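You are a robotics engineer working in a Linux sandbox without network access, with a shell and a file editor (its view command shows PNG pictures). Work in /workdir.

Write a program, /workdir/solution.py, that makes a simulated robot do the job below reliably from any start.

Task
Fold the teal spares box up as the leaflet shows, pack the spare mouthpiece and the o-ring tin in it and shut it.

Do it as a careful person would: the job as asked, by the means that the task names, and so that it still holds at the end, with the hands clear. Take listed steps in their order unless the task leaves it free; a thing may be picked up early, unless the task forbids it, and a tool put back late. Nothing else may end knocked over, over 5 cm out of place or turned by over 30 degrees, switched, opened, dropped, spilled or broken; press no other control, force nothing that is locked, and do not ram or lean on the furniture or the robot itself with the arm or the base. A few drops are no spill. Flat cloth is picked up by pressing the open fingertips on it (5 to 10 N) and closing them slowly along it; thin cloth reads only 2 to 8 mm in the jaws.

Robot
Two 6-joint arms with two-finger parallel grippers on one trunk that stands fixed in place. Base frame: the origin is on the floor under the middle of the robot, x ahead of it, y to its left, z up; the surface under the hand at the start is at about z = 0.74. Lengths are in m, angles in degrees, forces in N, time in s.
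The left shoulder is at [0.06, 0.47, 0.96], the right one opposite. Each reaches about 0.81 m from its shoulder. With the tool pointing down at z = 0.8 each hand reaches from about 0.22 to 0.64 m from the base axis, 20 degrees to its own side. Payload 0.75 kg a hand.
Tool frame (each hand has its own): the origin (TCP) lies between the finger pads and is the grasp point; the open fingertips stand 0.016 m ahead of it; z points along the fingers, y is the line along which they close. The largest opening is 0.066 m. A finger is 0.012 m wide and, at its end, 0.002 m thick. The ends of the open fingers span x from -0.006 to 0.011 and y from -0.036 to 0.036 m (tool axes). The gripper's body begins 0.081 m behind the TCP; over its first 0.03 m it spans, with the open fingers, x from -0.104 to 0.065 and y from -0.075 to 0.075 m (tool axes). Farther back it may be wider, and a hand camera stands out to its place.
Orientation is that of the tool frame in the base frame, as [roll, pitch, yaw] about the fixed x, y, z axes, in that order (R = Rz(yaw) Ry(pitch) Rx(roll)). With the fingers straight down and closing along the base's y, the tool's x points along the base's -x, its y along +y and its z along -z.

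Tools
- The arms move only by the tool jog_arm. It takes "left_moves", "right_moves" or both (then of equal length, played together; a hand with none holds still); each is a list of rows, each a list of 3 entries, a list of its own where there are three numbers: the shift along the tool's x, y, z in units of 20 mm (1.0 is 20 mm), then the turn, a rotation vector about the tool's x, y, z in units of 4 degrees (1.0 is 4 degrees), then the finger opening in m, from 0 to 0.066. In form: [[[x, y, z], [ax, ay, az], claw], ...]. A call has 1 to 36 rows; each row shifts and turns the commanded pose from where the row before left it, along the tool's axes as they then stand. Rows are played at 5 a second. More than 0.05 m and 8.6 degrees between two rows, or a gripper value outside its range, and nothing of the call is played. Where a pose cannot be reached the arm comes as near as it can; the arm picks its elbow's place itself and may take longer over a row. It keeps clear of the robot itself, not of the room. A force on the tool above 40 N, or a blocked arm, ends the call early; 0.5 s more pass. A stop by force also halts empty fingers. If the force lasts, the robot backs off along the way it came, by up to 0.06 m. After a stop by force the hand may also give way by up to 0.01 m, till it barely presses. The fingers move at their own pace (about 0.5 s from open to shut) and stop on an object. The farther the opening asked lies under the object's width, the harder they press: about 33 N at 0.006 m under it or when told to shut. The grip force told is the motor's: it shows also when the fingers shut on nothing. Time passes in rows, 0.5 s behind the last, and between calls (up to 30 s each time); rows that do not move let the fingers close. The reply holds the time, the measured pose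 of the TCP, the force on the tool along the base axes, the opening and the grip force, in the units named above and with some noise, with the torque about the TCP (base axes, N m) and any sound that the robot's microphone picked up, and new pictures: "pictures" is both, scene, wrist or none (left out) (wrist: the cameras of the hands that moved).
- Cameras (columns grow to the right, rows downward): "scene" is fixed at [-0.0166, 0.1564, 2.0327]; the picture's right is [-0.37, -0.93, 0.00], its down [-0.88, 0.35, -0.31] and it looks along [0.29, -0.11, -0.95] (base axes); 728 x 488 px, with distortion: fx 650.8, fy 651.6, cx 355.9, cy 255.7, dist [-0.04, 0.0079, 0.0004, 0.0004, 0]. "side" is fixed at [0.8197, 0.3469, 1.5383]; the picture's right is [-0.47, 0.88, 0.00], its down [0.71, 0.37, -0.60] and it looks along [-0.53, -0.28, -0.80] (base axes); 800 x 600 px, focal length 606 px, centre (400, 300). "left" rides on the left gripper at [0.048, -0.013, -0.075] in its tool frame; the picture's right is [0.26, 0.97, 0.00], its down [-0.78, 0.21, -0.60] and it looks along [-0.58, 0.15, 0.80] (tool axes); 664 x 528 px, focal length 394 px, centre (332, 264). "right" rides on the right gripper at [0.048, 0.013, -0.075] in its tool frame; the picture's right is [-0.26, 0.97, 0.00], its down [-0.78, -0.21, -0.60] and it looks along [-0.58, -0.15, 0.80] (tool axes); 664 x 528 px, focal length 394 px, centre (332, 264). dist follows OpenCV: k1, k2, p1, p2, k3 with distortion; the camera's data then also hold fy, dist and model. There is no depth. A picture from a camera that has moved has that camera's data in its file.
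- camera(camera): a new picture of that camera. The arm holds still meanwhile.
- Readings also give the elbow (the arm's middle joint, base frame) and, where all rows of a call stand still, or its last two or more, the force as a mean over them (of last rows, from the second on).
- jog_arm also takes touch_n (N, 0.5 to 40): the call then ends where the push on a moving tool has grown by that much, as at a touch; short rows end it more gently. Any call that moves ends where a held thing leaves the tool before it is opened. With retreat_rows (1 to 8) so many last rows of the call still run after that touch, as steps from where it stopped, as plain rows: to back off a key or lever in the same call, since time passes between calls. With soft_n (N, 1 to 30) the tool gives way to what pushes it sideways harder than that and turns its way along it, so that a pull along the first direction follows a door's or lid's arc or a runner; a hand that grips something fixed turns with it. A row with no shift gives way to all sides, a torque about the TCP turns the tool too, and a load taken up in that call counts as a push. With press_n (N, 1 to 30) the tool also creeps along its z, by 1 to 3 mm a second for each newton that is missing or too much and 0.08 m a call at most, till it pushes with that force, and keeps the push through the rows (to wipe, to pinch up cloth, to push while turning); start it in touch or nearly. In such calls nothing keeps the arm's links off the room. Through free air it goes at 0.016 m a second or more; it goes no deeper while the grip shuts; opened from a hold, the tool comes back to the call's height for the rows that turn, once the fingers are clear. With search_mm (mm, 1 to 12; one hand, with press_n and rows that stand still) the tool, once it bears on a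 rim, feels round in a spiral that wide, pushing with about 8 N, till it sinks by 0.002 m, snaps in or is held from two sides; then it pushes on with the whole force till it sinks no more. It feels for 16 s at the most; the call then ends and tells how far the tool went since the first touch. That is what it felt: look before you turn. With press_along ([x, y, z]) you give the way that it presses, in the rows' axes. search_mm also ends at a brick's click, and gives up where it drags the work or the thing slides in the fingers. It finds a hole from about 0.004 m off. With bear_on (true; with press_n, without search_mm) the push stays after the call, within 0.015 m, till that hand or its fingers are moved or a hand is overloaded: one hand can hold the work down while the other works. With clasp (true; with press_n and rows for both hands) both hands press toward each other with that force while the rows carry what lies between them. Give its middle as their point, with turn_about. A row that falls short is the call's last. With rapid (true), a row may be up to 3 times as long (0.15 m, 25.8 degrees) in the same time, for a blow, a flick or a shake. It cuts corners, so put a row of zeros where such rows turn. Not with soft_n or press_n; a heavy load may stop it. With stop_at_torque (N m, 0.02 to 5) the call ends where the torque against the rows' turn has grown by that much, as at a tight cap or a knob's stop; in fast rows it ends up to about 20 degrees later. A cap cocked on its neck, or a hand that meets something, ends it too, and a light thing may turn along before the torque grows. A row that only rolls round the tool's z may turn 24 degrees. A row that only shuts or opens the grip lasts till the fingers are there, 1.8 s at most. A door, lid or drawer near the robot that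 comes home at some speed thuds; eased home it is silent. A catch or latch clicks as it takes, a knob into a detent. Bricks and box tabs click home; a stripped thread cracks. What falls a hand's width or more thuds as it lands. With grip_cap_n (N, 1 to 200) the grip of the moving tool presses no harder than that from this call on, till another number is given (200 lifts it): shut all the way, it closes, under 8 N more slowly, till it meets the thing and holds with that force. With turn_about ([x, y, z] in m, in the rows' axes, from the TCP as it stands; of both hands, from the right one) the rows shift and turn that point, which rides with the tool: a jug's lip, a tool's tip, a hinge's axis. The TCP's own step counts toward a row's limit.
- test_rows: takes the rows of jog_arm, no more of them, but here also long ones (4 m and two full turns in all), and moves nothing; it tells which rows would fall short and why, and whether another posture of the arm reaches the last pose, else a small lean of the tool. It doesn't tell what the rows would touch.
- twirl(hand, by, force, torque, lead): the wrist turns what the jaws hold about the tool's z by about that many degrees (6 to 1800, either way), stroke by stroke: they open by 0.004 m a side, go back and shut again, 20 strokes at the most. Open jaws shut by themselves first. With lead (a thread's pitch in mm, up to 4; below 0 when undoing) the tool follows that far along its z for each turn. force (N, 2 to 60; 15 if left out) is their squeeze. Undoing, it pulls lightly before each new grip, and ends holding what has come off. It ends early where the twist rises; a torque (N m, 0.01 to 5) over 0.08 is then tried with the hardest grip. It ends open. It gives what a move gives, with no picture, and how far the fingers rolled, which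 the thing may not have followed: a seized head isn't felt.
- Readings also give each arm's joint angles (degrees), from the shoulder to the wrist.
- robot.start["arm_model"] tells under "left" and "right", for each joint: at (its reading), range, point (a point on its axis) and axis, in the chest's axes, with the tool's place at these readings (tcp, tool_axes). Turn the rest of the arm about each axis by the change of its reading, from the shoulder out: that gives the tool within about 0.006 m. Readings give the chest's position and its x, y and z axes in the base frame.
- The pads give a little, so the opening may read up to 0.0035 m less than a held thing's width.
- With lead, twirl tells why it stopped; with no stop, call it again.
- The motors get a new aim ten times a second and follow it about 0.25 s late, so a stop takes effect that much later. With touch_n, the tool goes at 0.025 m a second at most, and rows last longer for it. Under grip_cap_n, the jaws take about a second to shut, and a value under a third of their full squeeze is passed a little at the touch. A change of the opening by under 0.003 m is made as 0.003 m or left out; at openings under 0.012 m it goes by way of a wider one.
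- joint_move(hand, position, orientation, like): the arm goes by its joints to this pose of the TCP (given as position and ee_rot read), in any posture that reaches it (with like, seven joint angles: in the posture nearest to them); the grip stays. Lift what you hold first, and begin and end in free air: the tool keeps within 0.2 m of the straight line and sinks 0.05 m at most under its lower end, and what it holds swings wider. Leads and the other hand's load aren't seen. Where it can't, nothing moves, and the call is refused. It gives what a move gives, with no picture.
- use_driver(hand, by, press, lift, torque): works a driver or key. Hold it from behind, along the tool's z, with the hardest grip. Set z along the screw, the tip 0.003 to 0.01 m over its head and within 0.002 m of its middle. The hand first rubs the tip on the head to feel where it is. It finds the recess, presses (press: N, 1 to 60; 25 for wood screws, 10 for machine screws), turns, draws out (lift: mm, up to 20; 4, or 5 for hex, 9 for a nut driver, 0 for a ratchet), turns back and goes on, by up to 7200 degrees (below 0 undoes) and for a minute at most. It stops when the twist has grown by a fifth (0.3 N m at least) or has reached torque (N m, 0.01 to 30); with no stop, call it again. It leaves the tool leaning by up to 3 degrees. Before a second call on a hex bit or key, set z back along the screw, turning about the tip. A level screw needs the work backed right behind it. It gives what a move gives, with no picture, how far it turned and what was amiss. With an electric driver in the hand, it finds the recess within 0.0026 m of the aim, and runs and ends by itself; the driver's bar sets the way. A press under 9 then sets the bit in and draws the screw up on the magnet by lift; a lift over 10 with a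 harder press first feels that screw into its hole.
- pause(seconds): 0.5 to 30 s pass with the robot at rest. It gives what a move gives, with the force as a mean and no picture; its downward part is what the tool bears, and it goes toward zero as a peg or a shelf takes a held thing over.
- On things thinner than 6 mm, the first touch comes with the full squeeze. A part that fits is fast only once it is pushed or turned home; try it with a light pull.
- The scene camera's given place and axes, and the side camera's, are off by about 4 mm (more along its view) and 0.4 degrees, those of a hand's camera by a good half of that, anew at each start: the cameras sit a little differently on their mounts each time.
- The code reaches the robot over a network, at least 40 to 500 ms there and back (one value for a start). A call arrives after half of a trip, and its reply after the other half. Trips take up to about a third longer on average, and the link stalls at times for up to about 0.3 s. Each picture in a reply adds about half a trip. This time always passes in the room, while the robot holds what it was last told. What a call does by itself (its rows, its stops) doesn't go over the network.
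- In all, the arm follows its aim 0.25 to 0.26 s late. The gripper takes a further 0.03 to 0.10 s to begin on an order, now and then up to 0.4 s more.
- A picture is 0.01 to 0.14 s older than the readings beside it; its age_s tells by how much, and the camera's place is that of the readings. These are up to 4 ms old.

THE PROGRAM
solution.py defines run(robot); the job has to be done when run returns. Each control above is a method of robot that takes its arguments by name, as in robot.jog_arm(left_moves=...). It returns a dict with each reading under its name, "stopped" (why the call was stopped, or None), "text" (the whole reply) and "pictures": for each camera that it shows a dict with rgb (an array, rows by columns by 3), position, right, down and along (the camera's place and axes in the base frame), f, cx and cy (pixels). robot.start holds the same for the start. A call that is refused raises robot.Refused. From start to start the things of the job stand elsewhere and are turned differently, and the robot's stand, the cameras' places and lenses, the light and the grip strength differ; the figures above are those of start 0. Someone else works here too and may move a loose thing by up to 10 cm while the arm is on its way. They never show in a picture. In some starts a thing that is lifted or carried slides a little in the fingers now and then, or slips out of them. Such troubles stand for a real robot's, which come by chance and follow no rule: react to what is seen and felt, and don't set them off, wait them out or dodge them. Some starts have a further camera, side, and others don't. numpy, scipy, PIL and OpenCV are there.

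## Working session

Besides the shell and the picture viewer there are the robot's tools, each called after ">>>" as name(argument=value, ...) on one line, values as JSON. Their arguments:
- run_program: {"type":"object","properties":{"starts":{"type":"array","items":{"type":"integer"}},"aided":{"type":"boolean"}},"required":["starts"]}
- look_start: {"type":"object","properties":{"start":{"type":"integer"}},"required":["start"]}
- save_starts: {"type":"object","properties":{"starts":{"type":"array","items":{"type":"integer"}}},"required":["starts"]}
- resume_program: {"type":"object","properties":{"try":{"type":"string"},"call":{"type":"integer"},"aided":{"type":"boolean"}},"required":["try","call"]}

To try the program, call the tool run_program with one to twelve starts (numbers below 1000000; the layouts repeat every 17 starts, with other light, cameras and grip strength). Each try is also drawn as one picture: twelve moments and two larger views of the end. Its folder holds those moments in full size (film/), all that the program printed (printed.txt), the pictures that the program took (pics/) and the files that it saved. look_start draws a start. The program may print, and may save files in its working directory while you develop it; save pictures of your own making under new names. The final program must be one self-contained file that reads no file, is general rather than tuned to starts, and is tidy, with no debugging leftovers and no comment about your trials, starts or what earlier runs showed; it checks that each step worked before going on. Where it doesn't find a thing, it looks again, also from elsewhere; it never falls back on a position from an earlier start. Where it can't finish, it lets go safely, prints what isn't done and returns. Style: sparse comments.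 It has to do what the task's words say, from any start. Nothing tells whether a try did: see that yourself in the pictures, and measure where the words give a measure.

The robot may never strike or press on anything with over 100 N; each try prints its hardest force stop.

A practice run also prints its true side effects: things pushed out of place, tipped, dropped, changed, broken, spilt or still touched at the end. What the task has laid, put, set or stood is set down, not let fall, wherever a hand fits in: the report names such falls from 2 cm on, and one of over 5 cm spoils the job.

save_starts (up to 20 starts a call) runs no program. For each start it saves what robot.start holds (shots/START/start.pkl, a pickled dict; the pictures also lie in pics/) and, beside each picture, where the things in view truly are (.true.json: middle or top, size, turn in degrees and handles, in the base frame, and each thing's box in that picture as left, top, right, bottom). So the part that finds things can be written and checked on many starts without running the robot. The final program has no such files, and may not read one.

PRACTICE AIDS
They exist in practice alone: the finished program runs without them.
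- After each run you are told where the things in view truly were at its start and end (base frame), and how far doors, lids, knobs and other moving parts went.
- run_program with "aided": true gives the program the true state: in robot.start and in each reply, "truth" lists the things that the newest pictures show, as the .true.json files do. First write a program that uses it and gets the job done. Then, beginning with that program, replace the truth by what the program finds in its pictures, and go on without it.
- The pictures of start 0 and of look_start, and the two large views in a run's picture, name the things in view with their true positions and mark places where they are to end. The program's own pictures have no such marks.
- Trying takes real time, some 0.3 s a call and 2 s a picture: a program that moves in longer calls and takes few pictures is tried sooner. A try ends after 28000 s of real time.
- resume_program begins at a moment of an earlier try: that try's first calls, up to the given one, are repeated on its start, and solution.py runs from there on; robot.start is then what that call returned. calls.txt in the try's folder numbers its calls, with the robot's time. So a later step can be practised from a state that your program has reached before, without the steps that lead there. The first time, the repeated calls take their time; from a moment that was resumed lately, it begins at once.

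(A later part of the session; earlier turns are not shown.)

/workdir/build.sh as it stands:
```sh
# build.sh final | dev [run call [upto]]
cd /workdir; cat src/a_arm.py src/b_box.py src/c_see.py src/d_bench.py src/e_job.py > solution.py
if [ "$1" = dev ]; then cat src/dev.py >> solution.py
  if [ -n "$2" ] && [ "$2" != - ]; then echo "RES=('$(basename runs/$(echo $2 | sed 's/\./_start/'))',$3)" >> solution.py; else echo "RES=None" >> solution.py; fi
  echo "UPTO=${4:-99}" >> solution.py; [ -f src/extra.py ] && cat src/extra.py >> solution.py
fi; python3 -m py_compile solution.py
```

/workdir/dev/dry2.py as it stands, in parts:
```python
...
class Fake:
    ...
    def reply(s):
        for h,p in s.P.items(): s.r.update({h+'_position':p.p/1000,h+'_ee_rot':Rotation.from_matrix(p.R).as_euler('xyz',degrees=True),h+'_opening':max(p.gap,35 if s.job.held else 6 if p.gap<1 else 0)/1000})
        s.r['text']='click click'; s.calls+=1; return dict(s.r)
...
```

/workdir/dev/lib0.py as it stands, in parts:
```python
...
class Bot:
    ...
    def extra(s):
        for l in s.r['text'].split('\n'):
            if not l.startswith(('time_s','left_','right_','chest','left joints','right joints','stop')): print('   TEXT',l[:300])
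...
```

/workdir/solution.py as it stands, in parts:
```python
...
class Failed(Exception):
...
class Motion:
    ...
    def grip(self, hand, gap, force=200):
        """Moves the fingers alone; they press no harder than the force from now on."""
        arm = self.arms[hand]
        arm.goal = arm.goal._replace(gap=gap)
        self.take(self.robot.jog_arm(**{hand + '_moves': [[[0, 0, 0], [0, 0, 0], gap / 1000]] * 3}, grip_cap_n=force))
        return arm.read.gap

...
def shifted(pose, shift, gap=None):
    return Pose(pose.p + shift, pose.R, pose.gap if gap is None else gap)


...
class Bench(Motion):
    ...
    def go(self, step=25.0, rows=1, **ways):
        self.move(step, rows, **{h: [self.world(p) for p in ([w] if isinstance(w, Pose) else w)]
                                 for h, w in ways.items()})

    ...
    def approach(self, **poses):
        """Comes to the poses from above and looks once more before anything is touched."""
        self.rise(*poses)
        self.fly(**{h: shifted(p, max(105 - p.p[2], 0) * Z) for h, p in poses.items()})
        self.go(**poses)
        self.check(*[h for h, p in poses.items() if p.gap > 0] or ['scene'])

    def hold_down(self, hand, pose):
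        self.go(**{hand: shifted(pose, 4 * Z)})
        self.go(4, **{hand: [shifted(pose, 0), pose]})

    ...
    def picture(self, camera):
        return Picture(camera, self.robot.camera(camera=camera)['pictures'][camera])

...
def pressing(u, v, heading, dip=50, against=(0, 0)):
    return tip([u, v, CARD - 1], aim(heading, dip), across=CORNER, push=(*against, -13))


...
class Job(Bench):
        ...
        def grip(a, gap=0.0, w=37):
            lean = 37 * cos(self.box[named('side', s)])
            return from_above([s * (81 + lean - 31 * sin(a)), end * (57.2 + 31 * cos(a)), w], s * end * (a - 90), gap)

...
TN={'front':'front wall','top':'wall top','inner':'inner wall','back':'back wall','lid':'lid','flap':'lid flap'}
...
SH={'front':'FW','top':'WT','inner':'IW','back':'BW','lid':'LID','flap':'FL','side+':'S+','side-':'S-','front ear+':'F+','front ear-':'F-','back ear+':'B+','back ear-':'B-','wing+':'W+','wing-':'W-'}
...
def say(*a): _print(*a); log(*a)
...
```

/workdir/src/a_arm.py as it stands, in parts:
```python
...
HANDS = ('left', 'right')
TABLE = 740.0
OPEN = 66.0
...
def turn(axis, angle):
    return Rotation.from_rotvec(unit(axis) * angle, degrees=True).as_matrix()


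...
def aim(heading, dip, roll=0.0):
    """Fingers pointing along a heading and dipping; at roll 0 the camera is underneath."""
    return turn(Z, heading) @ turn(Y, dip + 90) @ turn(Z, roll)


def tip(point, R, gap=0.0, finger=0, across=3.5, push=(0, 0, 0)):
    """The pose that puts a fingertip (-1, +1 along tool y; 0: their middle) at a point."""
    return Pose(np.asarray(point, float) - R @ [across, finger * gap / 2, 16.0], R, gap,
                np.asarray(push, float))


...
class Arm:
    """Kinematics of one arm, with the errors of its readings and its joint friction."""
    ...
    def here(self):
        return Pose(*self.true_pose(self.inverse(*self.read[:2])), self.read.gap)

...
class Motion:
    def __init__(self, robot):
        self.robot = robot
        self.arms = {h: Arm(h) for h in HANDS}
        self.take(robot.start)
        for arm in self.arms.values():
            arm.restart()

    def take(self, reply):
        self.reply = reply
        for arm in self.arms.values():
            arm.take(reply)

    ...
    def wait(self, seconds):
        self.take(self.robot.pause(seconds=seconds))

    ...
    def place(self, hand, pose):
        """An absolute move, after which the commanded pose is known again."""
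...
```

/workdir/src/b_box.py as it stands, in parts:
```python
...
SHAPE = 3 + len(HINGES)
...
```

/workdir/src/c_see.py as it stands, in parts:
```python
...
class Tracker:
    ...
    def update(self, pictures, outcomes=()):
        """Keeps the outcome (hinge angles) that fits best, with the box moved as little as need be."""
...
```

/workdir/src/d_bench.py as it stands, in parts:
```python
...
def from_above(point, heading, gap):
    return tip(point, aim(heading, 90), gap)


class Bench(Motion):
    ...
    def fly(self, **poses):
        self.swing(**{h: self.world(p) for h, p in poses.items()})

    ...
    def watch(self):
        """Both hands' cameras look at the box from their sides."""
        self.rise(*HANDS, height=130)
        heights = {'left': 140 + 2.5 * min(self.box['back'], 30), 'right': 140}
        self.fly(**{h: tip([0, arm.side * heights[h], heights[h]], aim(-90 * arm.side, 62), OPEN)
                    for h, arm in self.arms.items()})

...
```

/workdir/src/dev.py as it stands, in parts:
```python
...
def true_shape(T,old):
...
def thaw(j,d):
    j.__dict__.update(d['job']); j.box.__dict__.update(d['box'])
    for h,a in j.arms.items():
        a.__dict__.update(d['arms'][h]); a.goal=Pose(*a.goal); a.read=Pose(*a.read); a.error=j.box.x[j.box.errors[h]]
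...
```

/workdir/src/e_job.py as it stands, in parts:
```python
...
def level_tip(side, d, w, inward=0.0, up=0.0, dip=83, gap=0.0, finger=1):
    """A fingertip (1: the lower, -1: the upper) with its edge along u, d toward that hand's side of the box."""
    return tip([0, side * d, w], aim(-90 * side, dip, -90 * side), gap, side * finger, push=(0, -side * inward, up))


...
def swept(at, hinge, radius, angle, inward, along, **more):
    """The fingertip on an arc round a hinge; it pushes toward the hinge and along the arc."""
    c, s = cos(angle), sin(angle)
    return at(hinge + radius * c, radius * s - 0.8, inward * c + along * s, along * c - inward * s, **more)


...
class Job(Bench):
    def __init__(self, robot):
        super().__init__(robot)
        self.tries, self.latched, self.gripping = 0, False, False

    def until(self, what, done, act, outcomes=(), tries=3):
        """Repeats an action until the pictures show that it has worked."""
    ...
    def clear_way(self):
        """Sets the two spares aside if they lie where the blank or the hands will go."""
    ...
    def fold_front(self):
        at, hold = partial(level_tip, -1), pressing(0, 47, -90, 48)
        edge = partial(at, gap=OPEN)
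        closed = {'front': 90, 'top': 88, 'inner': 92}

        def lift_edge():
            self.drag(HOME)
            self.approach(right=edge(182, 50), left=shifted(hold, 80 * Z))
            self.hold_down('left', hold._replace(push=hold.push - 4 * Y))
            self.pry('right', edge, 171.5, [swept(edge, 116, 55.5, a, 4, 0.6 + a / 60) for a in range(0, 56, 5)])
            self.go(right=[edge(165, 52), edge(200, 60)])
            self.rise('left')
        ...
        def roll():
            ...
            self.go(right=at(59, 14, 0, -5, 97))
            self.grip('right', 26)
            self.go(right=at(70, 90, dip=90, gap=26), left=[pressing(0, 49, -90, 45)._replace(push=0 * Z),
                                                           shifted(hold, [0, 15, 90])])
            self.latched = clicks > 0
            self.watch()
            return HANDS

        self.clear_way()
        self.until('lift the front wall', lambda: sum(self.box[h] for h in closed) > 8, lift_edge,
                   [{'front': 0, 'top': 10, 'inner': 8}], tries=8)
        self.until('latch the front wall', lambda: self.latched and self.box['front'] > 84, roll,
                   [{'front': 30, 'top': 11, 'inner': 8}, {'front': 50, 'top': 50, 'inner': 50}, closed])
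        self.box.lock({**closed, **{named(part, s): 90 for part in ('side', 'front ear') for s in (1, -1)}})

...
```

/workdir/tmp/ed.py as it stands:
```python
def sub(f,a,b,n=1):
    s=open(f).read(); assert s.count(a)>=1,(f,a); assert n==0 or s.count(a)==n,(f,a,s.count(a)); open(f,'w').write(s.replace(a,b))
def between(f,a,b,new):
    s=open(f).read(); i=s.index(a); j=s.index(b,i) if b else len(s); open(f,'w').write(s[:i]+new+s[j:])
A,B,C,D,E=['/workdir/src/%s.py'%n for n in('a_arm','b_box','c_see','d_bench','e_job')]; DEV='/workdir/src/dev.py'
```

```bash
cd /workdir; cat > src/extra.py <<'EOF'
def tru(s,tag,hs=('front','top','inner','front ear+','side+'),cams=('left','scene'),hand='right',finger=-1):
    txt=s.reply['text']; s.robot.T={}
    for c in cams: s.picture(c)
    T=s.robot.T
    say(tag,' '.join('%s%.1f'%(SH[h],T[TN[h]]['now']) for h in hs if TN[h] in T),s.at(hand,finger),'CLICK'*txt.count('click'))
def exp(self):
    at, hold = partial(level_tip, -1), pressing(0, 47, -90, 48)
    self.approach(right=at(190, 50, dip=48), left=shifted(hold, 80 * Z))
    self.hold_down('left', hold)
    self.go(right=at(180, 4, dip=48))
    self.go(10, right=[at(d, w, dip=dip) for d, w, dip in ((165, 3, 48), (158, 26, 44), (146, 48, 40), (128, 70, 38), (100, 85, 38), (75, 90, 38))]); tru(self,'pre')
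    self.go(right=at(120, 75, dip=38))
    self.go(right=at(150, 40, dip=38)); tru(self,'back')
    self.go(10, right=[at(125, 28, dip=37), at(100, 30, dip=35), at(82, 36.5, 1, 0.5, 32), at(74, 40, 2, 0.5, 30), at(66, 42, 2.5, 0, 30)]); tru(self,'up')
    self.go(rows=4, right=at(66, 42, 2.5, 0, 30, 58)); tru(self,'open')
    for row in ((23.6, 75.5, 1, -1, 50, 51), (21.4, 60.7, 1, -1, 65, 45), (23.3, 47.3, 1, -1, 77, 39),(27, 35, 0, -2, 92, 36), (34, 24, -1, -3, 95, 32), (39, 13, -2, -3, 97, 28)):
        self.go(6,3,right=at(*row,finger=-1)); tru(self,'roll%s'%(row[:2],))
    self.go(rows=8, right=at(59, 14, 0, -1, 97)); tru(self,'close')
    self.grip('right', 0); tru(self,'grip')
    for force in (12, 21, 29):
        self.go(rows=3, right=at(59, 14, 0, -force, 97)); tru(self,'push%d'%force)
    raise Failed('end')
Job.fold_front=exp
Job.let_go=lambda s:None
EOF
sh build.sh dev 042.5 243; tail -c 100 solution.py; grep RES= solution.py
```

```text
 97)); tru(self,'push%d'%force)
    raise Failed('end')
Job.fold_front=exp
Job.let_go=lambda s:None
RES=('042_start5',243)
```

>>> resume_program(try="042_start5", call=243, aided=true)

```text
start 5: the program ran to its end; ended at 534 s after 53 calls; force stops 0; side effects: parcel is still touched; parcel front is still touched; parcel inner is still touched; picture: runs/043_start5/film.png
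truly, at the start (base frame, m): teal spares box middle [0.323, 0.05, 0.741], turned 28.0 degrees; spare mouthpiece middle [0.398, 0.337, 0.749], turned -25.0 degrees; teal spares box inside top [0.322, 0.051, 0.742], turned 28.0 degrees; o-ring tin middle [0.378, -0.184, 0.748], turned -100.0 degrees; teal spares box inner wall middle [0.391, -0.078, 0.741], turned to -0.0 degrees (shut 90.0, open 0.0); teal spares box wall top middle [0.377, -0.053, 0.741], turned to -0.0 degrees (shut 90.0, open 0.0); teal spares box left front ear middle [0.268, -0.077, 0.741], turned to -0.0 degrees (shut 90.0, open 0.0); teal spares box front wall middle [0.364, -0.027, 0.741], turned to -0.0 degrees (shut 90.0, open 0.0); teal spares box left side middle [0.227, -0.001, 0.741], turned to -0.0 degrees (shut 90.0, open 0.0); teal spares box right front ear middle [0.459, 0.024, 0.741], turned to -0.0 degrees (shut 90.0, open 0.0); teal spares box right lid wing middle [0.328, 0.248, 0.741], turned to 0.0 degrees (shut 90.0, open 0.0); teal spares box right back ear middle [0.378, 0.176, 0.741], turned to 0.0 degrees (shut 90.0, open 0.0); teal spares box right side middle [0.418, 0.1, 0.741], turned to -0.0 degrees (shut 90.0, open 0.0); teal spares box left back ear middle [0.187, 0.075, 0.741], turned to 0.0 degrees (shut 90.0, open 0.0); teal spares box back wall middle [0.282, 0.126, 0.741], turned to -0.0 degrees (shut 90.0, open 0.0); teal spares box lid middle [0.244, 0.2, 0.741], turned to -0.0 degrees (shut 90.0, open 0.0)
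truly, at the end (base frame, m): teal spares box middle [0.349, -0.013, 0.741], turned 1.0 degrees; spare mouthpiece middle [0.398, 0.337, 0.749], turned -25.0 degrees; teal spares box inside top [0.349, -0.012, 0.742], turned 1.0 degrees; o-ring tin middle [0.328, -0.283, 0.748], turned -99.0 degrees; teal spares box front wall middle [0.35, -0.072, 0.768], turned to 90.4 degrees (shut 90.0, open 0.0); teal spares box inner wall middle [0.35, -0.068, 0.771], turned to 123.0 degrees (shut 90.0, open 0.0); teal spares box wall top middle [0.35, -0.07, 0.796], turned to 56.6 degrees (shut 90.0, open 0.0); teal spares box back wall middle [0.348, 0.074, 0.741], turned to 0.3 degrees (shut 90.0, open 0.0); teal spares box left back ear middle [0.296, 0.044, 0.768], turned to 87.8 degrees (shut 90.0, open 0.0); teal spares box right front ear middle [0.403, -0.069, 0.769], turned to 90.0 degrees (shut 90.0, open 0.0); teal spares box left front ear middle [0.298, -0.071, 0.768], turned to 90.0 degrees (shut 90.0, open 0.0); teal spares box right back ear middle [0.401, 0.047, 0.768], turned to 87.0 degrees (shut 90.0, open 0.0); teal spares box left side middle [0.268, -0.015, 0.768], turned to 89.5 degrees (shut 90.0, open 0.0); teal spares box right side middle [0.431, -0.012, 0.768], turned to 88.3 degrees (shut 90.0, open 0.0); teal spares box lid middle [0.346, 0.157, 0.741], turned to -0.3 degrees (shut 90.0, open 0.0); teal spares box left lid wing middle [0.249, 0.158, 0.741], turned to 0.3 degrees (shut 90.0, open 0.0)
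truly, parts that move: teal spares box inner wall turns from 90 (shut) to 0 (open) degrees: -0 at the start, -0 to 132.3 on the way, 123 at the end; teal spares box wall top turns from 90 (shut) to 0 (open) degrees: -0 at the start, -0.8 to 56.6 on the way, 56.6 at the end; teal spares box left front ear turns from 90 (shut) to 0 (open) degrees: -0 at the start, -27.7 to 148.6 on the way, 90 at the end; teal spares box front wall turns from 90 (shut) to 0 (open) degrees: -0 at the start, -3.5 to 90.5 on the way, 90.4 at the end; teal spares box left side turns from 90 (shut) to 0 (open) degrees: -0 at the start, -0 to 150 on the way, 89.5 at the end; teal spares box right front ear turns from 90 (shut) to 0 (open) degrees: -0 at the start, -20.1 to 149.1 on the way, 90 at the end; teal spares box right lid wing turns from 90 (shut) to 0 (open) degrees: 0 at the start, 0 to 0.3 on the way, 0.3 at the end; teal spares box right back ear turns from 90 (shut) to 0 (open) degrees: 0 at the start, -20.1 to 149.3 on the way, 87 at the end
pre FW62.8 WT12.8 IW32.5 F+88.3 S+87.7 r tip [  1.2 -75.1  90.4] off [ 1.2 -0.1  0.4] F [-3 -2  2] o0.0 
back FW27.7 WT5.1 IW18.2 F+88.3 S+87.7 r tip [  -0.4 -149.7   37.5] off [-0.4  0.3 -2.5] F [ 1 -1  1] o0.0 
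up FW88.4 WT5.0 IW17.7 F+89.5 S+87.7 r tip [ -3.  -62.6  41.5] off [-2.9  3.3 -0.5] F [-2 -3  2] o0.0 
open FW90.5 WT10.7 IW28.2 F+91.3 S+87.3 r tip [ -2.7 -61.4  42. ] off [-2.7  4.6  0.1] F [ 0 -2 -3] o58.4 
roll(23.6, 75.5) FW90.5 WT21.6 IW45.9 F+90.4 S+87.3 r tip [ -2.6 -60.   41.5] off [-2.4  2.7 -1. ] F [-1 -1 -1] o51.4 
roll(21.4, 60.7) FW90.5 WT23.3 IW62.7 F+90.4 S+87.3 r tip [ -1.3 -60.4  42.8] off [-1.1  1.6  1.1] F [-3 -4  1] o44.8 
roll(23.3, 47.3) FW90.5 WT22.4 IW83.2 F+90.7 S+87.3 r tip [  0.3 -60.6  40.2] off [0.3 0.9 1.8] F [-4 -7  4] o39.4 
roll(27, 35) FW90.2 WT20.6 IW105.6 F+89.7 S+87.3 r tip [  0.8 -62.   36.6] off [0.8 1.1 0.5] F [-2 -4  2] o36.4 
roll(34, 24) FW89.9 WT19.8 IW128.5 F+89.6 S+87.6 r tip [  0.9 -68.6  25.6] off [ 1.  -2.  -1.3] F [-3 -4  3] o33.4 
roll(39, 13) FW90.5 WT27.0 IW131.9 F+89.9 S+87.9 r tip [  1.3 -68.6  16.1] off [ 1.5 -1.  -0.5] F [-2 -3  3] o29.6 
close FW90.5 WT53.3 IW126.1 F+90.0 S+88.2 r tip [ -0.5 -62.   11. ] off [-0.5  0.4 -3.5] F [5 5 0] o6.5 
grip FW90.5 WT53.7 IW125.8 F+90.0 S+88.2 r tip [ -0.6 -61.9  11.2] off [-0.6  0.4 -3.3] F [ 4  4 -1] o6.4 
push12 FW90.5 WT54.6 IW124.9 F+90.0 S+88.2 r tip [ -0.3 -62.   11. ] off [-0.3  0.2 -3.4] F [ 3  2 18] o6.4 
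push21 FW90.4 WT55.7 IW123.9 F+90.0 S+88.3 r tip [ -0.5 -62.4   8.4] off [-0.4 -0.2 -6. ] F [ 3  2 24] o6.6 
push29 FW90.4 WT56.6 IW123.0 F+90.0 S+88.3 r tip [ -2.4 -62.4   1.6] off [ -2.2  -0.4 -12.8] F [ 7  6 26] o6.2 
Stopped: end. Not done: latch the front wall; fold the back wall, wings and flap; pack the mouthpiece; pack the tin; shut the lid.
retries: [] calls 296 pics 31 real 114s cpu 2s 03:29:44
```

```bash
cd /workdir
python3 - <<'EOF'
s=open('/workdir/src/extra.py').read()
i=s.index("    self.go(rows=4, right=at(66"); j=s.index("    raise Failed")
s=s[:i]+'''    self.go(rows=3, right=at(71, 42, 3, 0, 28, 28)); tru(self,'open')
    for row in ((48,68,5,-1,32,30),(37,64,4,-2,47,35),(28,54,3,-3,67,37),(26,39,2,-3,84,36),(32,23,0,-3,93,31),(40,13,-1,-3,97,25)):
        self.go(6,3,right=at(*row,finger=-1)); tru(self,'roll%s'%(row[:2],))
    self.go(rows=8, right=at(59, 14, 0, -1, 97)); tru(self,'close')
    self.grip('right', 0); tru(self,'grip')
    self.go(rows=3, right=at(59, 14, 0, -8, 97)); tru(self,'push')
    self.grip('right', 26); tru(self,'open')
    self.go(right=at(70, 75, dip=90, gap=26))
    top=lambda v,w,f=0: tip([0,v,w],aim(90,90),push=-f*Z)
    self.go(right=[top(-55,75),top(-55,59)]); tru(self,'over',finger=0)
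    for f in (2,5,8,12,16,20,25):
        self.go(rows=3,right=top(-55,55.5,f)); tru(self,'press%d'%f,finger=0)
    self.go(right=top(-55,70)); tru(self,'off',finger=0)
'''+s[j:]
open('/workdir/src/extra.py','w').write(s)
EOF
sh build.sh dev 042.5 243
```

```text
(no output)
```

>>> resume_program(try="042_start5", call=243, aided=true)

```text
start 5: the program ran to its end; ended at 550 s after 78 calls; force stops 0; side effects: parcel is still touched; picture: runs/044_start5/film.png
truly, at the start (base frame, m): teal spares box middle [0.323, 0.05, 0.741], turned 28.0 degrees; spare mouthpiece middle [0.398, 0.337, 0.749], turned -25.0 degrees; teal spares box inside top [0.322, 0.051, 0.742], turned 28.0 degrees; o-ring tin middle [0.378, -0.184, 0.748], turned -100.0 degrees; teal spares box inner wall middle [0.391, -0.078, 0.741], turned to -0.0 degrees (shut 90.0, open 0.0); teal spares box wall top middle [0.377, -0.053, 0.741], turned to -0.0 degrees (shut 90.0, open 0.0); teal spares box left front ear middle [0.268, -0.077, 0.741], turned to -0.0 degrees (shut 90.0, open 0.0); teal spares box front wall middle [0.364, -0.027, 0.741], turned to -0.0 degrees (shut 90.0, open 0.0); teal spares box left side middle [0.227, -0.001, 0.741], turned to -0.0 degrees (shut 90.0, open 0.0); teal spares box right front ear middle [0.459, 0.024, 0.741], turned to -0.0 degrees (shut 90.0, open 0.0); teal spares box right lid wing middle [0.328, 0.248, 0.741], turned to 0.0 degrees (shut 90.0, open 0.0); teal spares box right back ear middle [0.378, 0.176, 0.741], turned to 0.0 degrees (shut 90.0, open 0.0); teal spares box right side middle [0.418, 0.1, 0.741], turned to -0.0 degrees (shut 90.0, open 0.0); teal spares box left back ear middle [0.187,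 0.075, 0.741], turned to 0.0 degrees (shut 90.0, open 0.0); teal spares box back wall middle [0.282, 0.126, 0.741], turned to -0.0 degrees (shut 90.0, open 0.0); teal spares box lid middle [0.244, 0.2, 0.741], turned to -0.0 degrees (shut 90.0, open 0.0)
truly, at the end (base frame, m): teal spares box middle [0.349, -0.012, 0.741], turned 1.0 degrees; spare mouthpiece middle [0.398, 0.337, 0.749], turned -25.0 degrees; teal spares box inside top [0.349, -0.011, 0.742], turned 1.0 degrees; o-ring tin middle [0.328, -0.283, 0.748], turned -99.0 degrees; teal spares box inner wall middle [0.351, -0.079, 0.796], turned to 60.7 degrees (shut 90.0, open 0.0); teal spares box back wall middle [0.348, 0.074, 0.741], turned to 0.6 degrees (shut 90.0, open 0.0); teal spares box left back ear middle [0.296, 0.045, 0.768], turned to 87.8 degrees (shut 90.0, open 0.0); teal spares box right back ear middle [0.401, 0.048, 0.769], turned to 87.0 degrees (shut 90.0, open 0.0); teal spares box wall top middle [0.352, -0.105, 0.786], turned to 49.6 degrees (shut 90.0, open 0.0); teal spares box front wall middle [0.351, -0.089, 0.762], turned to 51.6 degrees (shut 90.0, open 0.0); teal spares box right front ear middle [0.404, -0.069, 0.769], turned to 88.4 degrees (shut 90.0, open 0.0); teal spares box left front ear middle [0.299, -0.072, 0.768], turned to 88.1 degrees (shut 90.0, open 0.0); teal spares box left side middle [0.268, -0.014, 0.768], turned to 89.9 degrees (shut 90.0, open 0.0); teal spares box right side middle [0.432, -0.01, 0.768], turned to 87.8 degrees (shut 90.0, open 0.0); teal spares box lid middle [0.346, 0.157, 0.741], turned to -0.5 degrees (shut 90.0, open 0.0); teal spares box left lid wing middle [0.248, 0.158, 0.741], turned to 0.3 degrees (shut 90.0, open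 0.0)
truly, parts that move: teal spares box inner wall turns from 90 (shut) to 0 (open) degrees: -0 at the start, -0 to 107.3 on the way, 60.7 at the end; teal spares box wall top turns from 90 (shut) to 0 (open) degrees: -0 at the start, -0 to 97.4 on the way, 49.6 at the end; teal spares box left front ear turns from 90 (shut) to 0 (open) degrees: -0 at the start, -0 to 107 on the way, 88.1 at the end; teal spares box front wall turns from 90 (shut) to 0 (open) degrees: -0 at the start, -0 to 90.8 on the way, 51.6 at the end; teal spares box left side turns from 90 (shut) to 0 (open) degrees: -0 at the start, -0 to 89.9 on the way, 89.9 at the end; teal spares box right front ear turns from 90 (shut) to 0 (open) degrees: -0 at the start, -0 to 101.9 on the way, 88.4 at the end; teal spares box right lid wing turns from 90 (shut) to 0 (open) degrees: 0 at the start, 0 to 0 on the way, 0 at the end; teal spares box right back ear turns from 90 (shut) to 0 (open) degrees: 0 at the start, 0 to 87.1 on the way, 87 at the end
4] off [ 0.7  0.4 -2.6] F [1 0 1] o0.0 
up FW89.4 WT5.0 IW17.7 F+89.6 S+87.7 r tip [ -2.9 -62.3  41.6] off [-2.7  3.7 -0.5] F [-2 -3  1] o0.0 
open FW90.5 WT7.6 IW17.7 F+92.6 S+87.6 r tip [ -0.7 -70.8  39. ] off [-0.5  0.1 -3. ] F [ 3 -1 -4] o28.2 
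roll(48, 68) FW90.8 WT22.1 IW33.1 F+101.9 S+87.2 r tip [ -1.1 -59.3  43.4] off [-1.1  4.8  1.4] F [-1 -5  0] o31.3 
roll(37, 64) FW90.8 WT38.9 IW39.5 F+100.3 S+87.1 r tip [ -1.7 -59.7  39.9] off [-1.6  2.6 -0.4] F [ 0 -4 -2] o34.6 
roll(28, 54) FW90.7 WT58.9 IW38.4 F+98.4 S+87.1 r tip [ -2.3 -60.1  38.3] off [-2.1  2.3 -1. ] F [-4 -7  4] o37.9 
roll(26, 39) FW90.5 WT60.1 IW61.3 F+94.6 S+87.8 r tip [ -1.  -60.7  35.4] off [-1.   0.8  0.2] F [-3 -7  4] o35.4 
roll(32, 23) FW88.9 WT83.5 IW64.1 F+89.5 S+88.8 r tip [  0.  -62.3  23.2] off [ 0.1 -0.4 -1.4] F [-4 -4  2] o28.8 
roll(40, 13) FW89.2 WT97.4 IW65.0 F+89.6 S+89.9 r tip [  0.5 -64.1  14.9] off [ 0.6 -0.2 -1.1] F [-2 -3  2] o23.2 
close FW90.4 WT73.0 IW107.3 F+90.0 S+88.9 r tip [  0.7 -61.5  14.3] off [ 0.7  0.7 -0.1] F [3 4 0] o6.4 
grip FW90.4 WT73.0 IW107.3 F+90.0 S+88.8 r tip [  0.7 -61.5  14.3] off [ 0.7  0.6 -0. ] F [3 5 0] o6.4 
push FW90.4 WT73.1 IW107.1 F+90.0 S+88.8 r tip [  0.9 -61.6  14.3] off [ 0.9  0.5 -0. ] F [ 1  1 14] o6.4 
open FW89.4 WT75.5 IW98.8 F+89.6 S+88.8 r tip [ -3.5 -76.1   4.7] off [ -3.2  -3.8 -11.1] F [0 1 2] o26.6 
over FW89.5 WT74.2 IW101.4 F+89.6 S+88.8 r tip [  2.3 -50.1  65.7] off [2.1 4.5 6.8] F [ 1 -1  7] o0.0 
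press2 FW89.5 WT74.2 IW101.4 F+89.6 S+88.8 r tip [  2.5 -48.1  64.5] off [2.3 6.3 9.1] F [ 0 -2 12] o0.0 
press5 FW51.7 WT49.1 IW60.8 F+88.4 S+87.8 r tip [  1.7 -48.   64.1] off [1.6 6.5 8.7] F [ 0 -3 16] o0.0 
press8 FW51.7 WT49.3 IW60.8 F+88.4 S+87.8 r tip [  1.9 -47.7  64. ] off [1.7 6.7 8.6] F [-1 -3 18] o0.0 
press12 FW51.7 WT49.8 IW60.7 F+88.4 S+87.8 r tip [  1.4 -47.3  63.7] off [1.3 7.1 8.3] F [ 1 -4 24] o0.0 
press16 FW51.7 WT49.9 IW61.0 F+88.4 S+87.8 r tip [  1.  -46.9  63.4] off [1.  7.5 8. ] F [ 0 -3 26] o0.0 
press20 FW51.7 WT50.0 IW61.1 F+88.4 S+87.8 r tip [  1.  -46.7  63.3] off [1.  7.6 8. ] F [-1 -6 31] o0.0 
press25 FW51.7 WT50.1 IW61.3 F+88.4 S+87.8 r tip [  0.8 -46.5  63.2] off [0.9 7.8 7.8] F [-1 -6 38] o0.0 
off FW51.6 WT49.6 IW60.7 F+88.4 S+87.8 r tip [  0.4 -52.8  68.9] off [ 0.3  2.2 -1.1] F [ 0  0 -2] o0.0 
Stopped: end. Not done: latch the front wall; fold the back wall, wings and flap; pack the mouthpiece; pack the tin; shut the lid.
retries: [] calls 321 pics 47 real 142s cpu 2s 03:59:49
```

```bash
cd /workdir; python3 - <<'EOF'
s=open('/workdir/src/extra.py').read()
i=s.index("    self.go(rows=3, right=at(71"); j=s.index("    raise Failed")
s=s[:i].replace("; tru(self,'pre')","").replace("; tru(self,'back')","").replace("; tru(self,'up')","")+'''    self.go(rows=3, right=at(71, 42, 2, 0, 28, 28))
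    self.go(6,3,right=[at(*row,finger=-1) for row in ((48,68,3,-1,32,30),(37,64,3,-2,47,35),(28,54,2,-3,67,37),(25,39,1,-3,84,37),(31,23,0,-3,93,32),(40,13,-1,-3,97,25))]); tru(self,'roll')
    self.wait(6); tru(self,'dwell')
    self.go(rows=8, right=at(59, 15, 0, -1, 97))
    self.grip('right', 0); tru(self,'grip')
    for force in (12,17,21,25):
        self.go(rows=2, right=at(59, 15, 0, -force, 97)); tru(self,'push%d'%force)
        if self.robot.T[TN['top']]['now']>80: break
    self.go(right=at(59, 14, 0, -3, 97))
    self.grip('right', 26); tru(self,'open')
    self.go(right=at(70, 90, dip=90, gap=26), left=[pressing(0, 49, -90, 45)._replace(push=0 * Z),shifted(hold, [0, 15, 90])])
    self.watch()
    top=lambda v,w,f=0: tip([0,v,w],aim(90,90),push=-f*Z)
    self.fly(right=top(-56,90))
    self.go(right=[top(-56,59)]); tru(self,'over',finger=0)
    for f in (2,5,8,12,16,20,25):
        self.go(rows=3,right=top(-56,55.5,f)); tru(self,'press%d'%f,finger=0)
    self.go(right=top(-55,70)); tru(self,'off',finger=0)
'''+s[j:]
open('/workdir/src/extra.py','w').write(s)
EOF
sh build.sh dev 042.5 243
```

```text
(no output)
```

>>> resume_program(try="042_start5", call=243, aided=true)

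```text
start 5: the program ran to its end; ended at 561 s after 63 calls; force stops 0; side effects: none; picture: runs/045_start5/film.png
truly, at the start (base frame, m): teal spares box middle [0.323, 0.05, 0.741], turned 28.0 degrees; spare mouthpiece middle [0.398, 0.337, 0.749], turned -25.0 degrees; teal spares box inside top [0.322, 0.051, 0.742], turned 28.0 degrees; o-ring tin middle [0.378, -0.184, 0.748], turned -100.0 degrees; teal spares box inner wall middle [0.391, -0.078, 0.741], turned to -0.0 degrees (shut 90.0, open 0.0); teal spares box wall top middle [0.377, -0.053, 0.741], turned to -0.0 degrees (shut 90.0, open 0.0); teal spares box left front ear middle [0.268, -0.077, 0.741], turned to -0.0 degrees (shut 90.0, open 0.0); teal spares box front wall middle [0.364, -0.027, 0.741], turned to -0.0 degrees (shut 90.0, open 0.0); teal spares box left side middle [0.227, -0.001, 0.741], turned to -0.0 degrees (shut 90.0, open 0.0); teal spares box right front ear middle [0.459, 0.024, 0.741], turned to -0.0 degrees (shut 90.0, open 0.0); teal spares box right lid wing middle [0.328, 0.248, 0.741], turned to 0.0 degrees (shut 90.0, open 0.0); teal spares box right back ear middle [0.378, 0.176, 0.741], turned to 0.0 degrees (shut 90.0, open 0.0); teal spares box right side middle [0.418, 0.1, 0.741], turned to -0.0 degrees (shut 90.0, open 0.0); teal spares box left back ear middle [0.187, 0.075, 0.741], turned to 0.0 degrees (shut 90.0, open 0.0); teal spares box back wall middle [0.282, 0.126, 0.741], turned to -0.0 degrees (shut 90.0, open 0.0); teal spares box lid middle [0.244, 0.2, 0.741], turned to -0.0 degrees (shut 90.0, open 0.0)
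truly, at the end (base frame, m): teal spares box middle [0.349, -0.013, 0.741], turned 1.0 degrees; spare mouthpiece middle [0.398, 0.337, 0.749], turned -25.0 degrees; teal spares box inside top [0.349, -0.011, 0.742], turned 1.0 degrees; o-ring tin middle [0.328, -0.283, 0.748], turned -99.0 degrees; teal spares box wall top middle [0.35, -0.07, 0.795], turned to 91.8 degrees (shut 90.0, open 0.0); teal spares box inner wall middle [0.35, -0.067, 0.768], turned to 87.4 degrees (shut 90.0, open 0.0); teal spares box front wall middle [0.35, -0.072, 0.768], turned to 89.5 degrees (shut 90.0, open 0.0); teal spares box right front ear middle [0.402, -0.069, 0.768], turned to 89.6 degrees (shut 90.0, open 0.0); teal spares box left front ear middle [0.298, -0.071, 0.768], turned to 89.6 degrees (shut 90.0, open 0.0); teal spares box right side middle [0.43, -0.011, 0.768], turned to 89.4 degrees (shut 90.0, open 0.0); teal spares box left side middle [0.268, -0.015, 0.768], turned to 89.6 degrees (shut 90.0, open 0.0); teal spares box right back ear middle [0.4, 0.047, 0.768], turned to 87.0 degrees (shut 90.0, open 0.0); teal spares box left back ear middle [0.295, 0.044, 0.768], turned to 87.9 degrees (shut 90.0, open 0.0); teal spares box lid middle [0.345, 0.157, 0.741], turned to 0.3 degrees (shut 90.0, open 0.0); teal spares box back wall middle [0.347, 0.074, 0.741], turned to -0.4 degrees (shut 90.0, open 0.0); teal spares box right lid wing middle [0.442, 0.163, 0.741], turned to 0.3 degrees (shut 90.0, open 0.0)
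truly, parts that move: teal spares box inner wall turns from 90 (shut) to 0 (open) degrees: -0 at the start, -0 to 104.4 on the way, 87.4 at the end; teal spares box wall top turns from 90 (shut) to 0 (open) degrees: -0 at the start, -0 to 101.7 on the way, 91.8 at the end; teal spares box left front ear turns from 90 (shut) to 0 (open) degrees: -0 at the start, -0 to 90.5 on the way, 89.6 at the end; teal spares box front wall turns from 90 (shut) to 0 (open) degrees: -0 at the start, -0 to 90.5 on the way, 89.5 at the end; teal spares box left side turns from 90 (shut) to 0 (open) degrees: -0 at the start, -0 to 90 on the way, 89.6 at the end; teal spares box right front ear turns from 90 (shut) to 0 (open) degrees: -0 at the start, -0 to 90.5 on the way, 89.6 at the end; teal spares box right lid wing turns from 90 (shut) to 0 (open) degrees: 0 at the start, 0 to 0.3 on the way, 0.3 at the end; teal spares box right back ear turns from 90 (shut) to 0 (open) degrees: 0 at the start, 0 to 87.1 on the way, 87 at the end
roll FW90.4 WT101.7 IW59.4 F+90.0 S+90.0 r tip [  0.3 -65.4  14.1] off [ 0.4 -0.8 -1.9] F [-3 -3  2] o24.4 
dwell FW90.4 WT101.2 IW59.4 F+90.0 S+90.0 r tip [  0.3 -64.9  13.9] off [ 0.4 -0.4 -2.2] F [-2 -3  2] o24.2 
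grip FW90.4 WT76.0 IW104.4 F+90.0 S+89.4 r tip [  0.7 -62.4  13.8] off [ 0.7 -0.2 -1.6] F [ 3  5 -3] o6.4 
push12 FW90.4 WT76.9 IW103.5 F+90.0 S+89.4 r tip [  0.9 -62.6  13.7] off [ 1.  -0.4 -1.7] F [ 0 -2 19] o6.4 
push17 FW90.4 WT87.8 IW92.8 F+90.0 S+89.5 r tip [  1.  -62.5  12.9] off [ 1.  -0.5 -2.5] F [ 3  3 25] o6.2 CLICKCLICK
open FW89.5 WT87.4 IW91.8 F+89.6 S+89.5 r tip [  1.6 -71.7  14.4] off [ 1.5  0.3 -1.1] F [ 1  2 -1] o26.3 
over FW89.5 WT87.4 IW91.8 F+89.6 S+89.5 r tip [  0.1 -55.8  60.6] off [0.  0.2 1.6] F [0 0 1] o0.0 
press2 FW89.7 WT87.5 IW91.8 F+89.6 S+89.5 r tip [ -1.3 -57.4  55. ] off [-1.3 -1.2 -0.6] F [-1 -3  6] o0.0 
press5 FW90.5 WT87.5 IW91.8 F+90.1 S+89.5 r tip [ -1.2 -56.5  54.9] off [-1.2 -0.4 -0.6] F [ 1 -2 11] o0.0 
press8 FW90.5 WT88.8 IW90.4 F+90.1 S+89.5 r tip [ -1.1 -56.5  54.8] off [-1.1 -0.4 -0.7] F [-1 -2 15] o0.0 
press12 FW90.5 WT89.3 IW89.9 F+90.1 S+89.5 r tip [ -1.2 -56.6  54.8] off [-1.1 -0.5 -0.7] F [ 0 -3 21] o0.0 
press16 FW90.5 WT89.9 IW89.3 F+90.1 S+89.4 r tip [ -1.  -56.6  54.7] off [-1.  -0.6 -0.8] F [ 1 -1 25] o0.0 
press20 FW90.5 WT90.7 IW88.5 F+90.1 S+89.4 r tip [ -0.9 -56.7  54.7] off [-0.9 -0.7 -0.8] F [ 1  0 33] o0.0 
press25 FW90.5 WT91.7 IW88.1 F+90.1 S+89.4 r tip [ -1.  -57.1  54.6] off [-0.9 -1.1 -0.9] F [ 2 -1 36] o0.0 
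off FW89.5 WT91.8 IW87.4 F+89.6 S+89.4 r tip [ -0.6 -54.6  70.1] off [-0.6  0.5  0.1] F [ 1  0 -2] o0.0 
Stopped: end. Not done: latch the front wall; fold the back wall, wings and flap; pack the mouthpiece; pack the tin; shut the lid.
retries: [] calls 306 pics 31 real 127s cpu 2s 04:04:26
```

```bash
cd /workdir
python3 - <<'EOF'
exec(open('/workdir/tmp/ed.py').read())
sub(A,'''        self.arms = {h: Arm(h) for h in HANDS}
''','''        self.arms, self.clicks = {h: Arm(h) for h in HANDS}, 0
''')
sub(A,'''        self.reply = reply
''','''        self.reply = reply
        self.clicks += reply['text'].count('click')
''')
between(E,"            self.go(10, right=[at(125, 28","        self.clear_way()\n        self.until('lift the front wall'",'''            self.go(10, right=[at(125, 28, dip=37), at(100, 30, dip=35), at(82, 36.5, 1, 0.5, 32),
                               at(74, 40, 2, 0.5, 30), at(66, 42, 2.5, 0, 30)])
            self.go(rows=3, right=at(71, 42, 2, 0, 28, 28))
            # The lower finger backs the front wall. The upper one rolls the inner wall over, from the crease
            # outward, so that the first of the two creases bends first.
            self.go(6, 3, right=[at(*row, finger=-1) for row in (
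                (48, 68, 3, -1, 32, 30), (37, 64, 3, -2, 47, 35), (28, 54, 2, -3, 67, 37),
                (25, 39, 1, -3, 84, 37), (31, 23, 0, -3, 93, 32), (40, 13, -1, -3, 97, 25))])
            self.wait(6)
            self.go(rows=8, right=at(59, 15, 0, -1, 97))
            self.grip('right', 0)
            for force in (12, 17, 21, 24, 27):
                if self.clicks < 2:
                    self.go(rows=3, right=at(59, 15, 0, -force, 97))
            self.go(right=at(59, 14, 0, -3, 97))
            self.grip('right', 26)
            self.go(right=at(70, 90, dip=90, gap=26), left=[pressing(0, 49, -90, 45)._replace(push=0 * Z),
                                                           shifted(hold, [0, 15, 90])])
            self.watch()
            return HANDS

        def press_home():
            top = from_above([0, -56, 55.5], 90, 0)
            self.approach(right=shifted(top, 35 * Z))
            self.go(right=shifted(top, 4 * Z))
            for force in (6, 15, 22)[:2 + (self.clicks < 2)]:
                self.go(3, 3, right=top._replace(push=-force * Z))
            self.watch()
            self.pressed += 1
            return HANDS

        def latch():
            if self.box['front'] > 84:
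                return press_home()
            self.clicks = self.pressed = 0
            return roll()

''')
sub(E,"lambda: self.latched and self.box['front'] > 84, roll,","lambda: self.box['front'] > 84 and self.pressed > (self.clicks < 2), latch,")
sub(E,"{'front': 50, 'top': 50, 'inner': 50}, closed])","{'front': 50, 'top': 50, 'inner': 55}, closed],\n                   tries=8)")
sub(E,"closed = {'front': 90, 'top': 88, 'inner': 92}","closed = {'front': 90, 'top': 90, 'inner': 90}")
sub(E,"self.tries, self.latched, self.gripping = 0, False, False","self.tries, self.pressed, self.gripping = 0, 0, False")
sub(DEV,"    j.__dict__.update(d['job']);","    j.__dict__.update(d['job']); j.__dict__.pop('latched',0);")
s=open('/workdir/src/extra.py').read()
i=s.index("def exp(self)")
open('/workdir/src/extra.py','w').write(s[:i]+'''
def edge_at(side,lean,yaw,dip,gap):
    R=turn(Z,yaw*side)@turn(Y,lean)@aim(-90*side,dip,-90*side)
    cs=[3.5] if not lean else [-1.7,8.7]; c=min(cs,key=lambda c:c*R[2,0])
    def at(d,w,inward=0.,up=0.): return tip([0,side*d,w],R,gap,side,c,(0,-side*inward,up))
    say('corner',c,'ahead by %.2f'%(-side*R[1,0]*(c-3.5)*2),'lower by %.2f'%(-R[2,0]*(c-3.5)*2)); return at,c
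def exp(self):
    hold = pressing(0, 47, -90, 48)
    self.approach(right=level_tip(-1,182,50,gap=OPEN), left=shifted(hold, 80 * Z))
    self.hold_down('left', hold._replace(push=hold.push - 4 * Y))
    def P(c): 
        a=self.arms['right'];p=a.here();Q=turn(Z,self.box.place[2]); return (Q.T@(p.p+p.R@[c,-p.gap/2,16]-np.r_[self.box.place[:2],TABLE]))[1:],np.round(Q.T@a.force).astype(int)[1:]
    for lean,yaw,dip,down,push in ((0,0,83,5,7.5),(0,0,83,5,10),(0,0,83,3,7.5),(20,6,83,5,7.5),(-20,-6,83,5,7.5),(20,6,83,3,7.5)):
        at,c=edge_at(-1,lean,yaw,dip,OPEN); e=171.5
        for k in range(3):
            self.go(right=[at(e+9,15),at(e+5.5,3)])
            self.go(2,2,right=[at(e+4.5,0),at(e+4.5,-.5,0,-down)]); a=P(c)
            self.go(2,2,right=[at(e,-.5,5,-down),at(e,-.5,push,-down)]); b=P(c)
            self.go(6,right=[swept(at,116,55.5,t,4,.6+t/60) for t in (0,4,8)]); d=P(c)
            self.robot.T={}; self.picture('left'); self.picture('scene'); T=self.robot.T; t=true_shape(T,self.box.x[:SHAPE])
            say((lean,yaw,dip,down,push),*a,*b,*d,'lift %.0f'%sum(t[3:6]),'dy %.1f'%(t[1]-self.box.place[1]))
            self.go(right=[at(e+2,8),at(e+9,15)])
    raise Failed('end')
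Job.fold_front=exp
Job.let_go=lambda s:None
''')
EOF
sh build.sh dev 042.7 278; python3 -c "
exec(open('/workdir/src/a_arm.py').read())
for side in(-1,1):
  for lean,yaw in((20,6),(-20,-6)):
    R=turn(Z,yaw*side)@turn(Y,lean)@aim(-90*side,83,-90*side); c=min([-1.7,8.7],key=lambda c:c*R[2,0]); print(side,lean,yaw,c,'ahead',-side*R[1,0]*(c-3.5)*2, 'z',R[:,2].round(2))
"
```

```text
-1 20 6 -1.7 ahead -1.0215361061849306 z [-0.32  0.16 -0.93]
-1 -20 -6 8.7 ahead -1.0215361061849304 z [ 0.32  0.16 -0.93]
1 20 6 -1.7 ahead -1.0215361061849306 z [-0.32 -0.16 -0.93]
1 -20 -6 8.7 ahead -1.0215361061849304 z [ 0.32 -0.16 -0.93]
```

```bash
cd /workdir; sed -i 's/(20,6,83,5,7.5),(-20,-6,83,5,7.5),(20,6,83,3,7.5)/(20,-6,83,5,7.5),(-20,6,83,5,7.5),(-20,6,83,3,7.5)/' src/extra.py; sed -i "s/; say('corner'.*; return at,c/; return at,c/; s/^    say('corner'.*; return at,c/    return at,c/" src/extra.py; sh build.sh dev 042.7 278; grep -n "return at,c" src/extra.py
```

```text
11:    return at,c
```

>>> resume_program(try="042_start7", call=278, aided=true)

```text
start 7: the program ran to its end; ended at 784 s after 132 calls; force stops 0; side effects: parcel is still touched; picture: runs/046_start7/film.png
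truly, at the start (base frame, m): teal spares box middle [0.384, 0.059, 0.741], turned -34.0 degrees; spare mouthpiece middle [0.39, 0.362, 0.749], turned -5.0 degrees; teal spares box inside top [0.385, 0.06, 0.742], turned -34.0 degrees; o-ring tin middle [0.389, -0.169, 0.748], turned -80.0 degrees; teal spares box wall top middle [0.32, -0.038, 0.741], turned to -0.0 degrees (shut 90.0, open 0.0); teal spares box front wall middle [0.336, -0.013, 0.741], turned to -0.0 degrees (shut 90.0, open 0.0); teal spares box inner wall middle [0.304, -0.062, 0.741], turned to -0.0 degrees (shut 90.0, open 0.0); teal spares box right front ear middle [0.426, -0.073, 0.741], turned to -0.0 degrees (shut 90.0, open 0.0); teal spares box right side middle [0.474, -0.001, 0.741], turned to -0.0 degrees (shut 90.0, open 0.0); teal spares box left front ear middle [0.246, 0.046, 0.741], turned to -0.0 degrees (shut 90.0, open 0.0); teal spares box left side middle [0.294, 0.119, 0.741], turned to -0.0 degrees (shut 90.0, open 0.0); teal spares box left lid wing middle [0.398, 0.257, 0.741], turned to 0.0 degrees (shut 90.0, open 0.0); teal spares box left back ear middle [0.342, 0.19, 0.741], turned to 0.0 degrees (shut 90.0, open 0.0); teal spares box back wall middle [0.432, 0.131, 0.741], turned to -0.0 degrees (shut 90.0, open 0.0); teal spares box right back ear middle [0.521, 0.071, 0.741], turned to 0.0 degrees (shut 90.0, open 0.0); teal spares box lid middle [0.478, 0.2, 0.741], turned to -0.0 degrees (shut 90.0, open 0.0)
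truly, at the end (base frame, m): teal spares box middle [0.352, -0.012, 0.741], turned 6.0 degrees; spare mouthpiece middle [0.39, 0.362, 0.749], turned -5.0 degrees; teal spares box inside top [0.352, -0.011, 0.742], turned 6.0 degrees; o-ring tin middle [0.324, -0.282, 0.748], turned -79.0 degrees; teal spares box inner wall middle [0.368, -0.156, 0.743], turned to 1.1 degrees (shut 90.0, open 0.0); teal spares box back wall middle [0.343, 0.074, 0.741], turned to 0.4 degrees (shut 90.0, open 0.0); teal spares box wall top middle [0.365, -0.128, 0.741], turned to 1.0 degrees (shut 90.0, open 0.0); teal spares box left back ear middle [0.293, 0.04, 0.769], turned to 87.6 degrees (shut 90.0, open 0.0); teal spares box right back ear middle [0.399, 0.051, 0.769], turned to 87.8 degrees (shut 90.0, open 0.0); teal spares box front wall middle [0.361, -0.099, 0.741], turned to 0.3 degrees (shut 90.0, open 0.0); teal spares box left side middle [0.271, -0.021, 0.768], turned to 88.2 degrees (shut 90.0, open 0.0); teal spares box right side middle [0.434, -0.004, 0.768], turned to 87.6 degrees (shut 90.0, open 0.0); teal spares box left front ear middle [0.306, -0.076, 0.769], turned to 87.9 degrees (shut 90.0, open 0.0); teal spares box right front ear middle [0.411, -0.065, 0.769], turned to 87.6 degrees (shut 90.0, open 0.0); teal spares box lid middle [0.334, 0.156, 0.741], turned to -0.4 degrees (shut 90.0, open 0.0); teal spares box left lid wing middle [0.237, 0.149, 0.741], turned to 0.2 degrees (shut 90.0, open 0.0)
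truly, parts that move: teal spares box wall top turns from 90 (shut) to 0 (open) degrees: -0 at the start, -0.8 to 2.9 on the way, 1 at the end; teal spares box front wall turns from 90 (shut) to 0 (open) degrees: -0 at the start, -1.1 to 3.1 on the way, 0.3 at the end; teal spares box inner wall turns from 90 (shut) to 0 (open) degrees: -0 at the start, -0 to 2.7 on the way, 1.1 at the end; teal spares box right front ear turns from 90 (shut) to 0 (open) degrees: -0 at the start, -20 to 148.1 on the way, 87.6 at the end; teal spares box right side turns from 90 (shut) to 0 (open) degrees: -0 at the start, -0 to 146.5 on the way, 87.6 at the end; teal spares box left front ear turns from 90 (shut) to 0 (open) degrees: -0 at the start, -22.5 to 150.2 on the way, 87.9 at the end; teal spares box left side turns from 90 (shut) to 0 (open) degrees: -0 at the start, -0 to 147.2 on the way, 88.2 at the end; teal spares box left lid wing turns from 90 (shut) to 0 (open) degrees: 0 at the start, 0 to 0.3 on the way, 0.2 at the end
(0, 0, 83, 5, 7.5) [-176.3   -0.6] [-1 14] [-171.1   -0.4] [-11   4] [-171.     5.6] [-4 -3] lift 4 dy -4.0
(0, 0, 83, 5, 7.5) [-175.1   -0.9] [-2 11] [-170.9   -0.7] [-12   5] [-170.6    4.7] [-5 -2] lift 7 dy -3.9
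(0, 0, 83, 5, 7.5) [-175.6   -0.7] [ 0 11] [-170.9   -0.3] [-11   3] [-170.8    6.1] [-5 -2] lift 8 dy -3.9
(0, 0, 83, 5, 10) [-174.8   -0.7] [ 0 12] [-170.9   -0.2] [-14   0] [-170.6    5.9] [-5 -2] lift 7 dy -4.0
(0, 0, 83, 5, 10) [-176.3   -0.5] [-1 12] [-170.9   -0.3] [-12   0] [-170.8    5.8] [-5 -2] lift 7 dy -4.0
(0, 0, 83, 5, 10) [-175.5   -0.7] [-1  9] [-171.    -0.5] [-13   0] [-170.7    5.7] [-6 -2] lift 7 dy -4.0
(0, 0, 83, 3, 7.5) [-175.3   -0.7] [ 1 12] [-170.9    0.1] [-12   2] [-170.5    6.7] [-6 -2] lift 8 dy -4.1
(0, 0, 83, 3, 7.5) [-176.    -0.6] [-1  8] [-171.    -0.5] [-10   1] [-171.     5.8] [-5 -2] lift 7 dy -4.1
(0, 0, 83, 3, 7.5) [-173.7   -0.9] [ 0 12] [-171.3   -0.4] [-12   0] [-170.9    6.2] [-5 -2] lift 8 dy -4.2
(20, -6, 83, 5, 7.5) [-176.     0.1] [ 2 11] [-170.8    0.3] [-10   4] [-170.7    5.3] [-5 -2] lift 6 dy -4.3
(20, -6, 83, 5, 7.5) [-177.4    0. ] [ 0 12] [-171.     0.3] [-10   5] [-170.6    6.2] [-4 -2] lift 7 dy -4.3
(20, -6, 83, 5, 7.5) [-176.     0.1] [ 3 14] [-171.1    0.3] [-10   7] [-170.8    4.5] [-4 -3] lift 6 dy -4.3
(-20, 6, 83, 5, 7.5) [-176.5   -1. ] [ 0 16] [-171.3   -0.7] [-11   4] [-171.    6.] [-5 -3] lift 8 dy -4.2
(-20, 6, 83, 5, 7.5) [-177.1   -1.1] [-1 11] [-171.3   -0.7] [-12   3] [-171.5    2.1] [-5 -2] lift 4 dy -3.9
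(-20, 6, 83, 5, 7.5) [-177.6   -0.9] [-1 12] [-170.9   -0.6] [-10   1] [-171.     4.5] [-5 -3] lift 7 dy -3.8
(-20, 6, 83, 3, 7.5) [-177.7   -0.7] [ 1 12] [-171.1   -0.2] [-11   0] [-170.9    5.2] [-4 -3] lift 7 dy -3.9
(-20, 6, 83, 3, 7.5) [-174.8   -0.9] [1 8] [-171.    -0.7] [-11   1] [-170.9    5.2] [-4 -3] lift 7 dy -3.8
(-20, 6, 83, 3, 7.5) [-176.4   -0.8] [-2 11] [-171.2   -0.4] [-10  -1] [-170.9    6.4] [-5 -2] lift 8 dy -3.8
Stopped: end. Not done: latch the front wall; fold the back wall, wings and flap; pack the mouthpiece; pack the tin; shut the lid.
retries: ['set the tin aside x2', 'slide the blank into reach x2', 'slide the blank into reach x2'] calls 410 pics 37 real 244s cpu 3s 04:19:42
```

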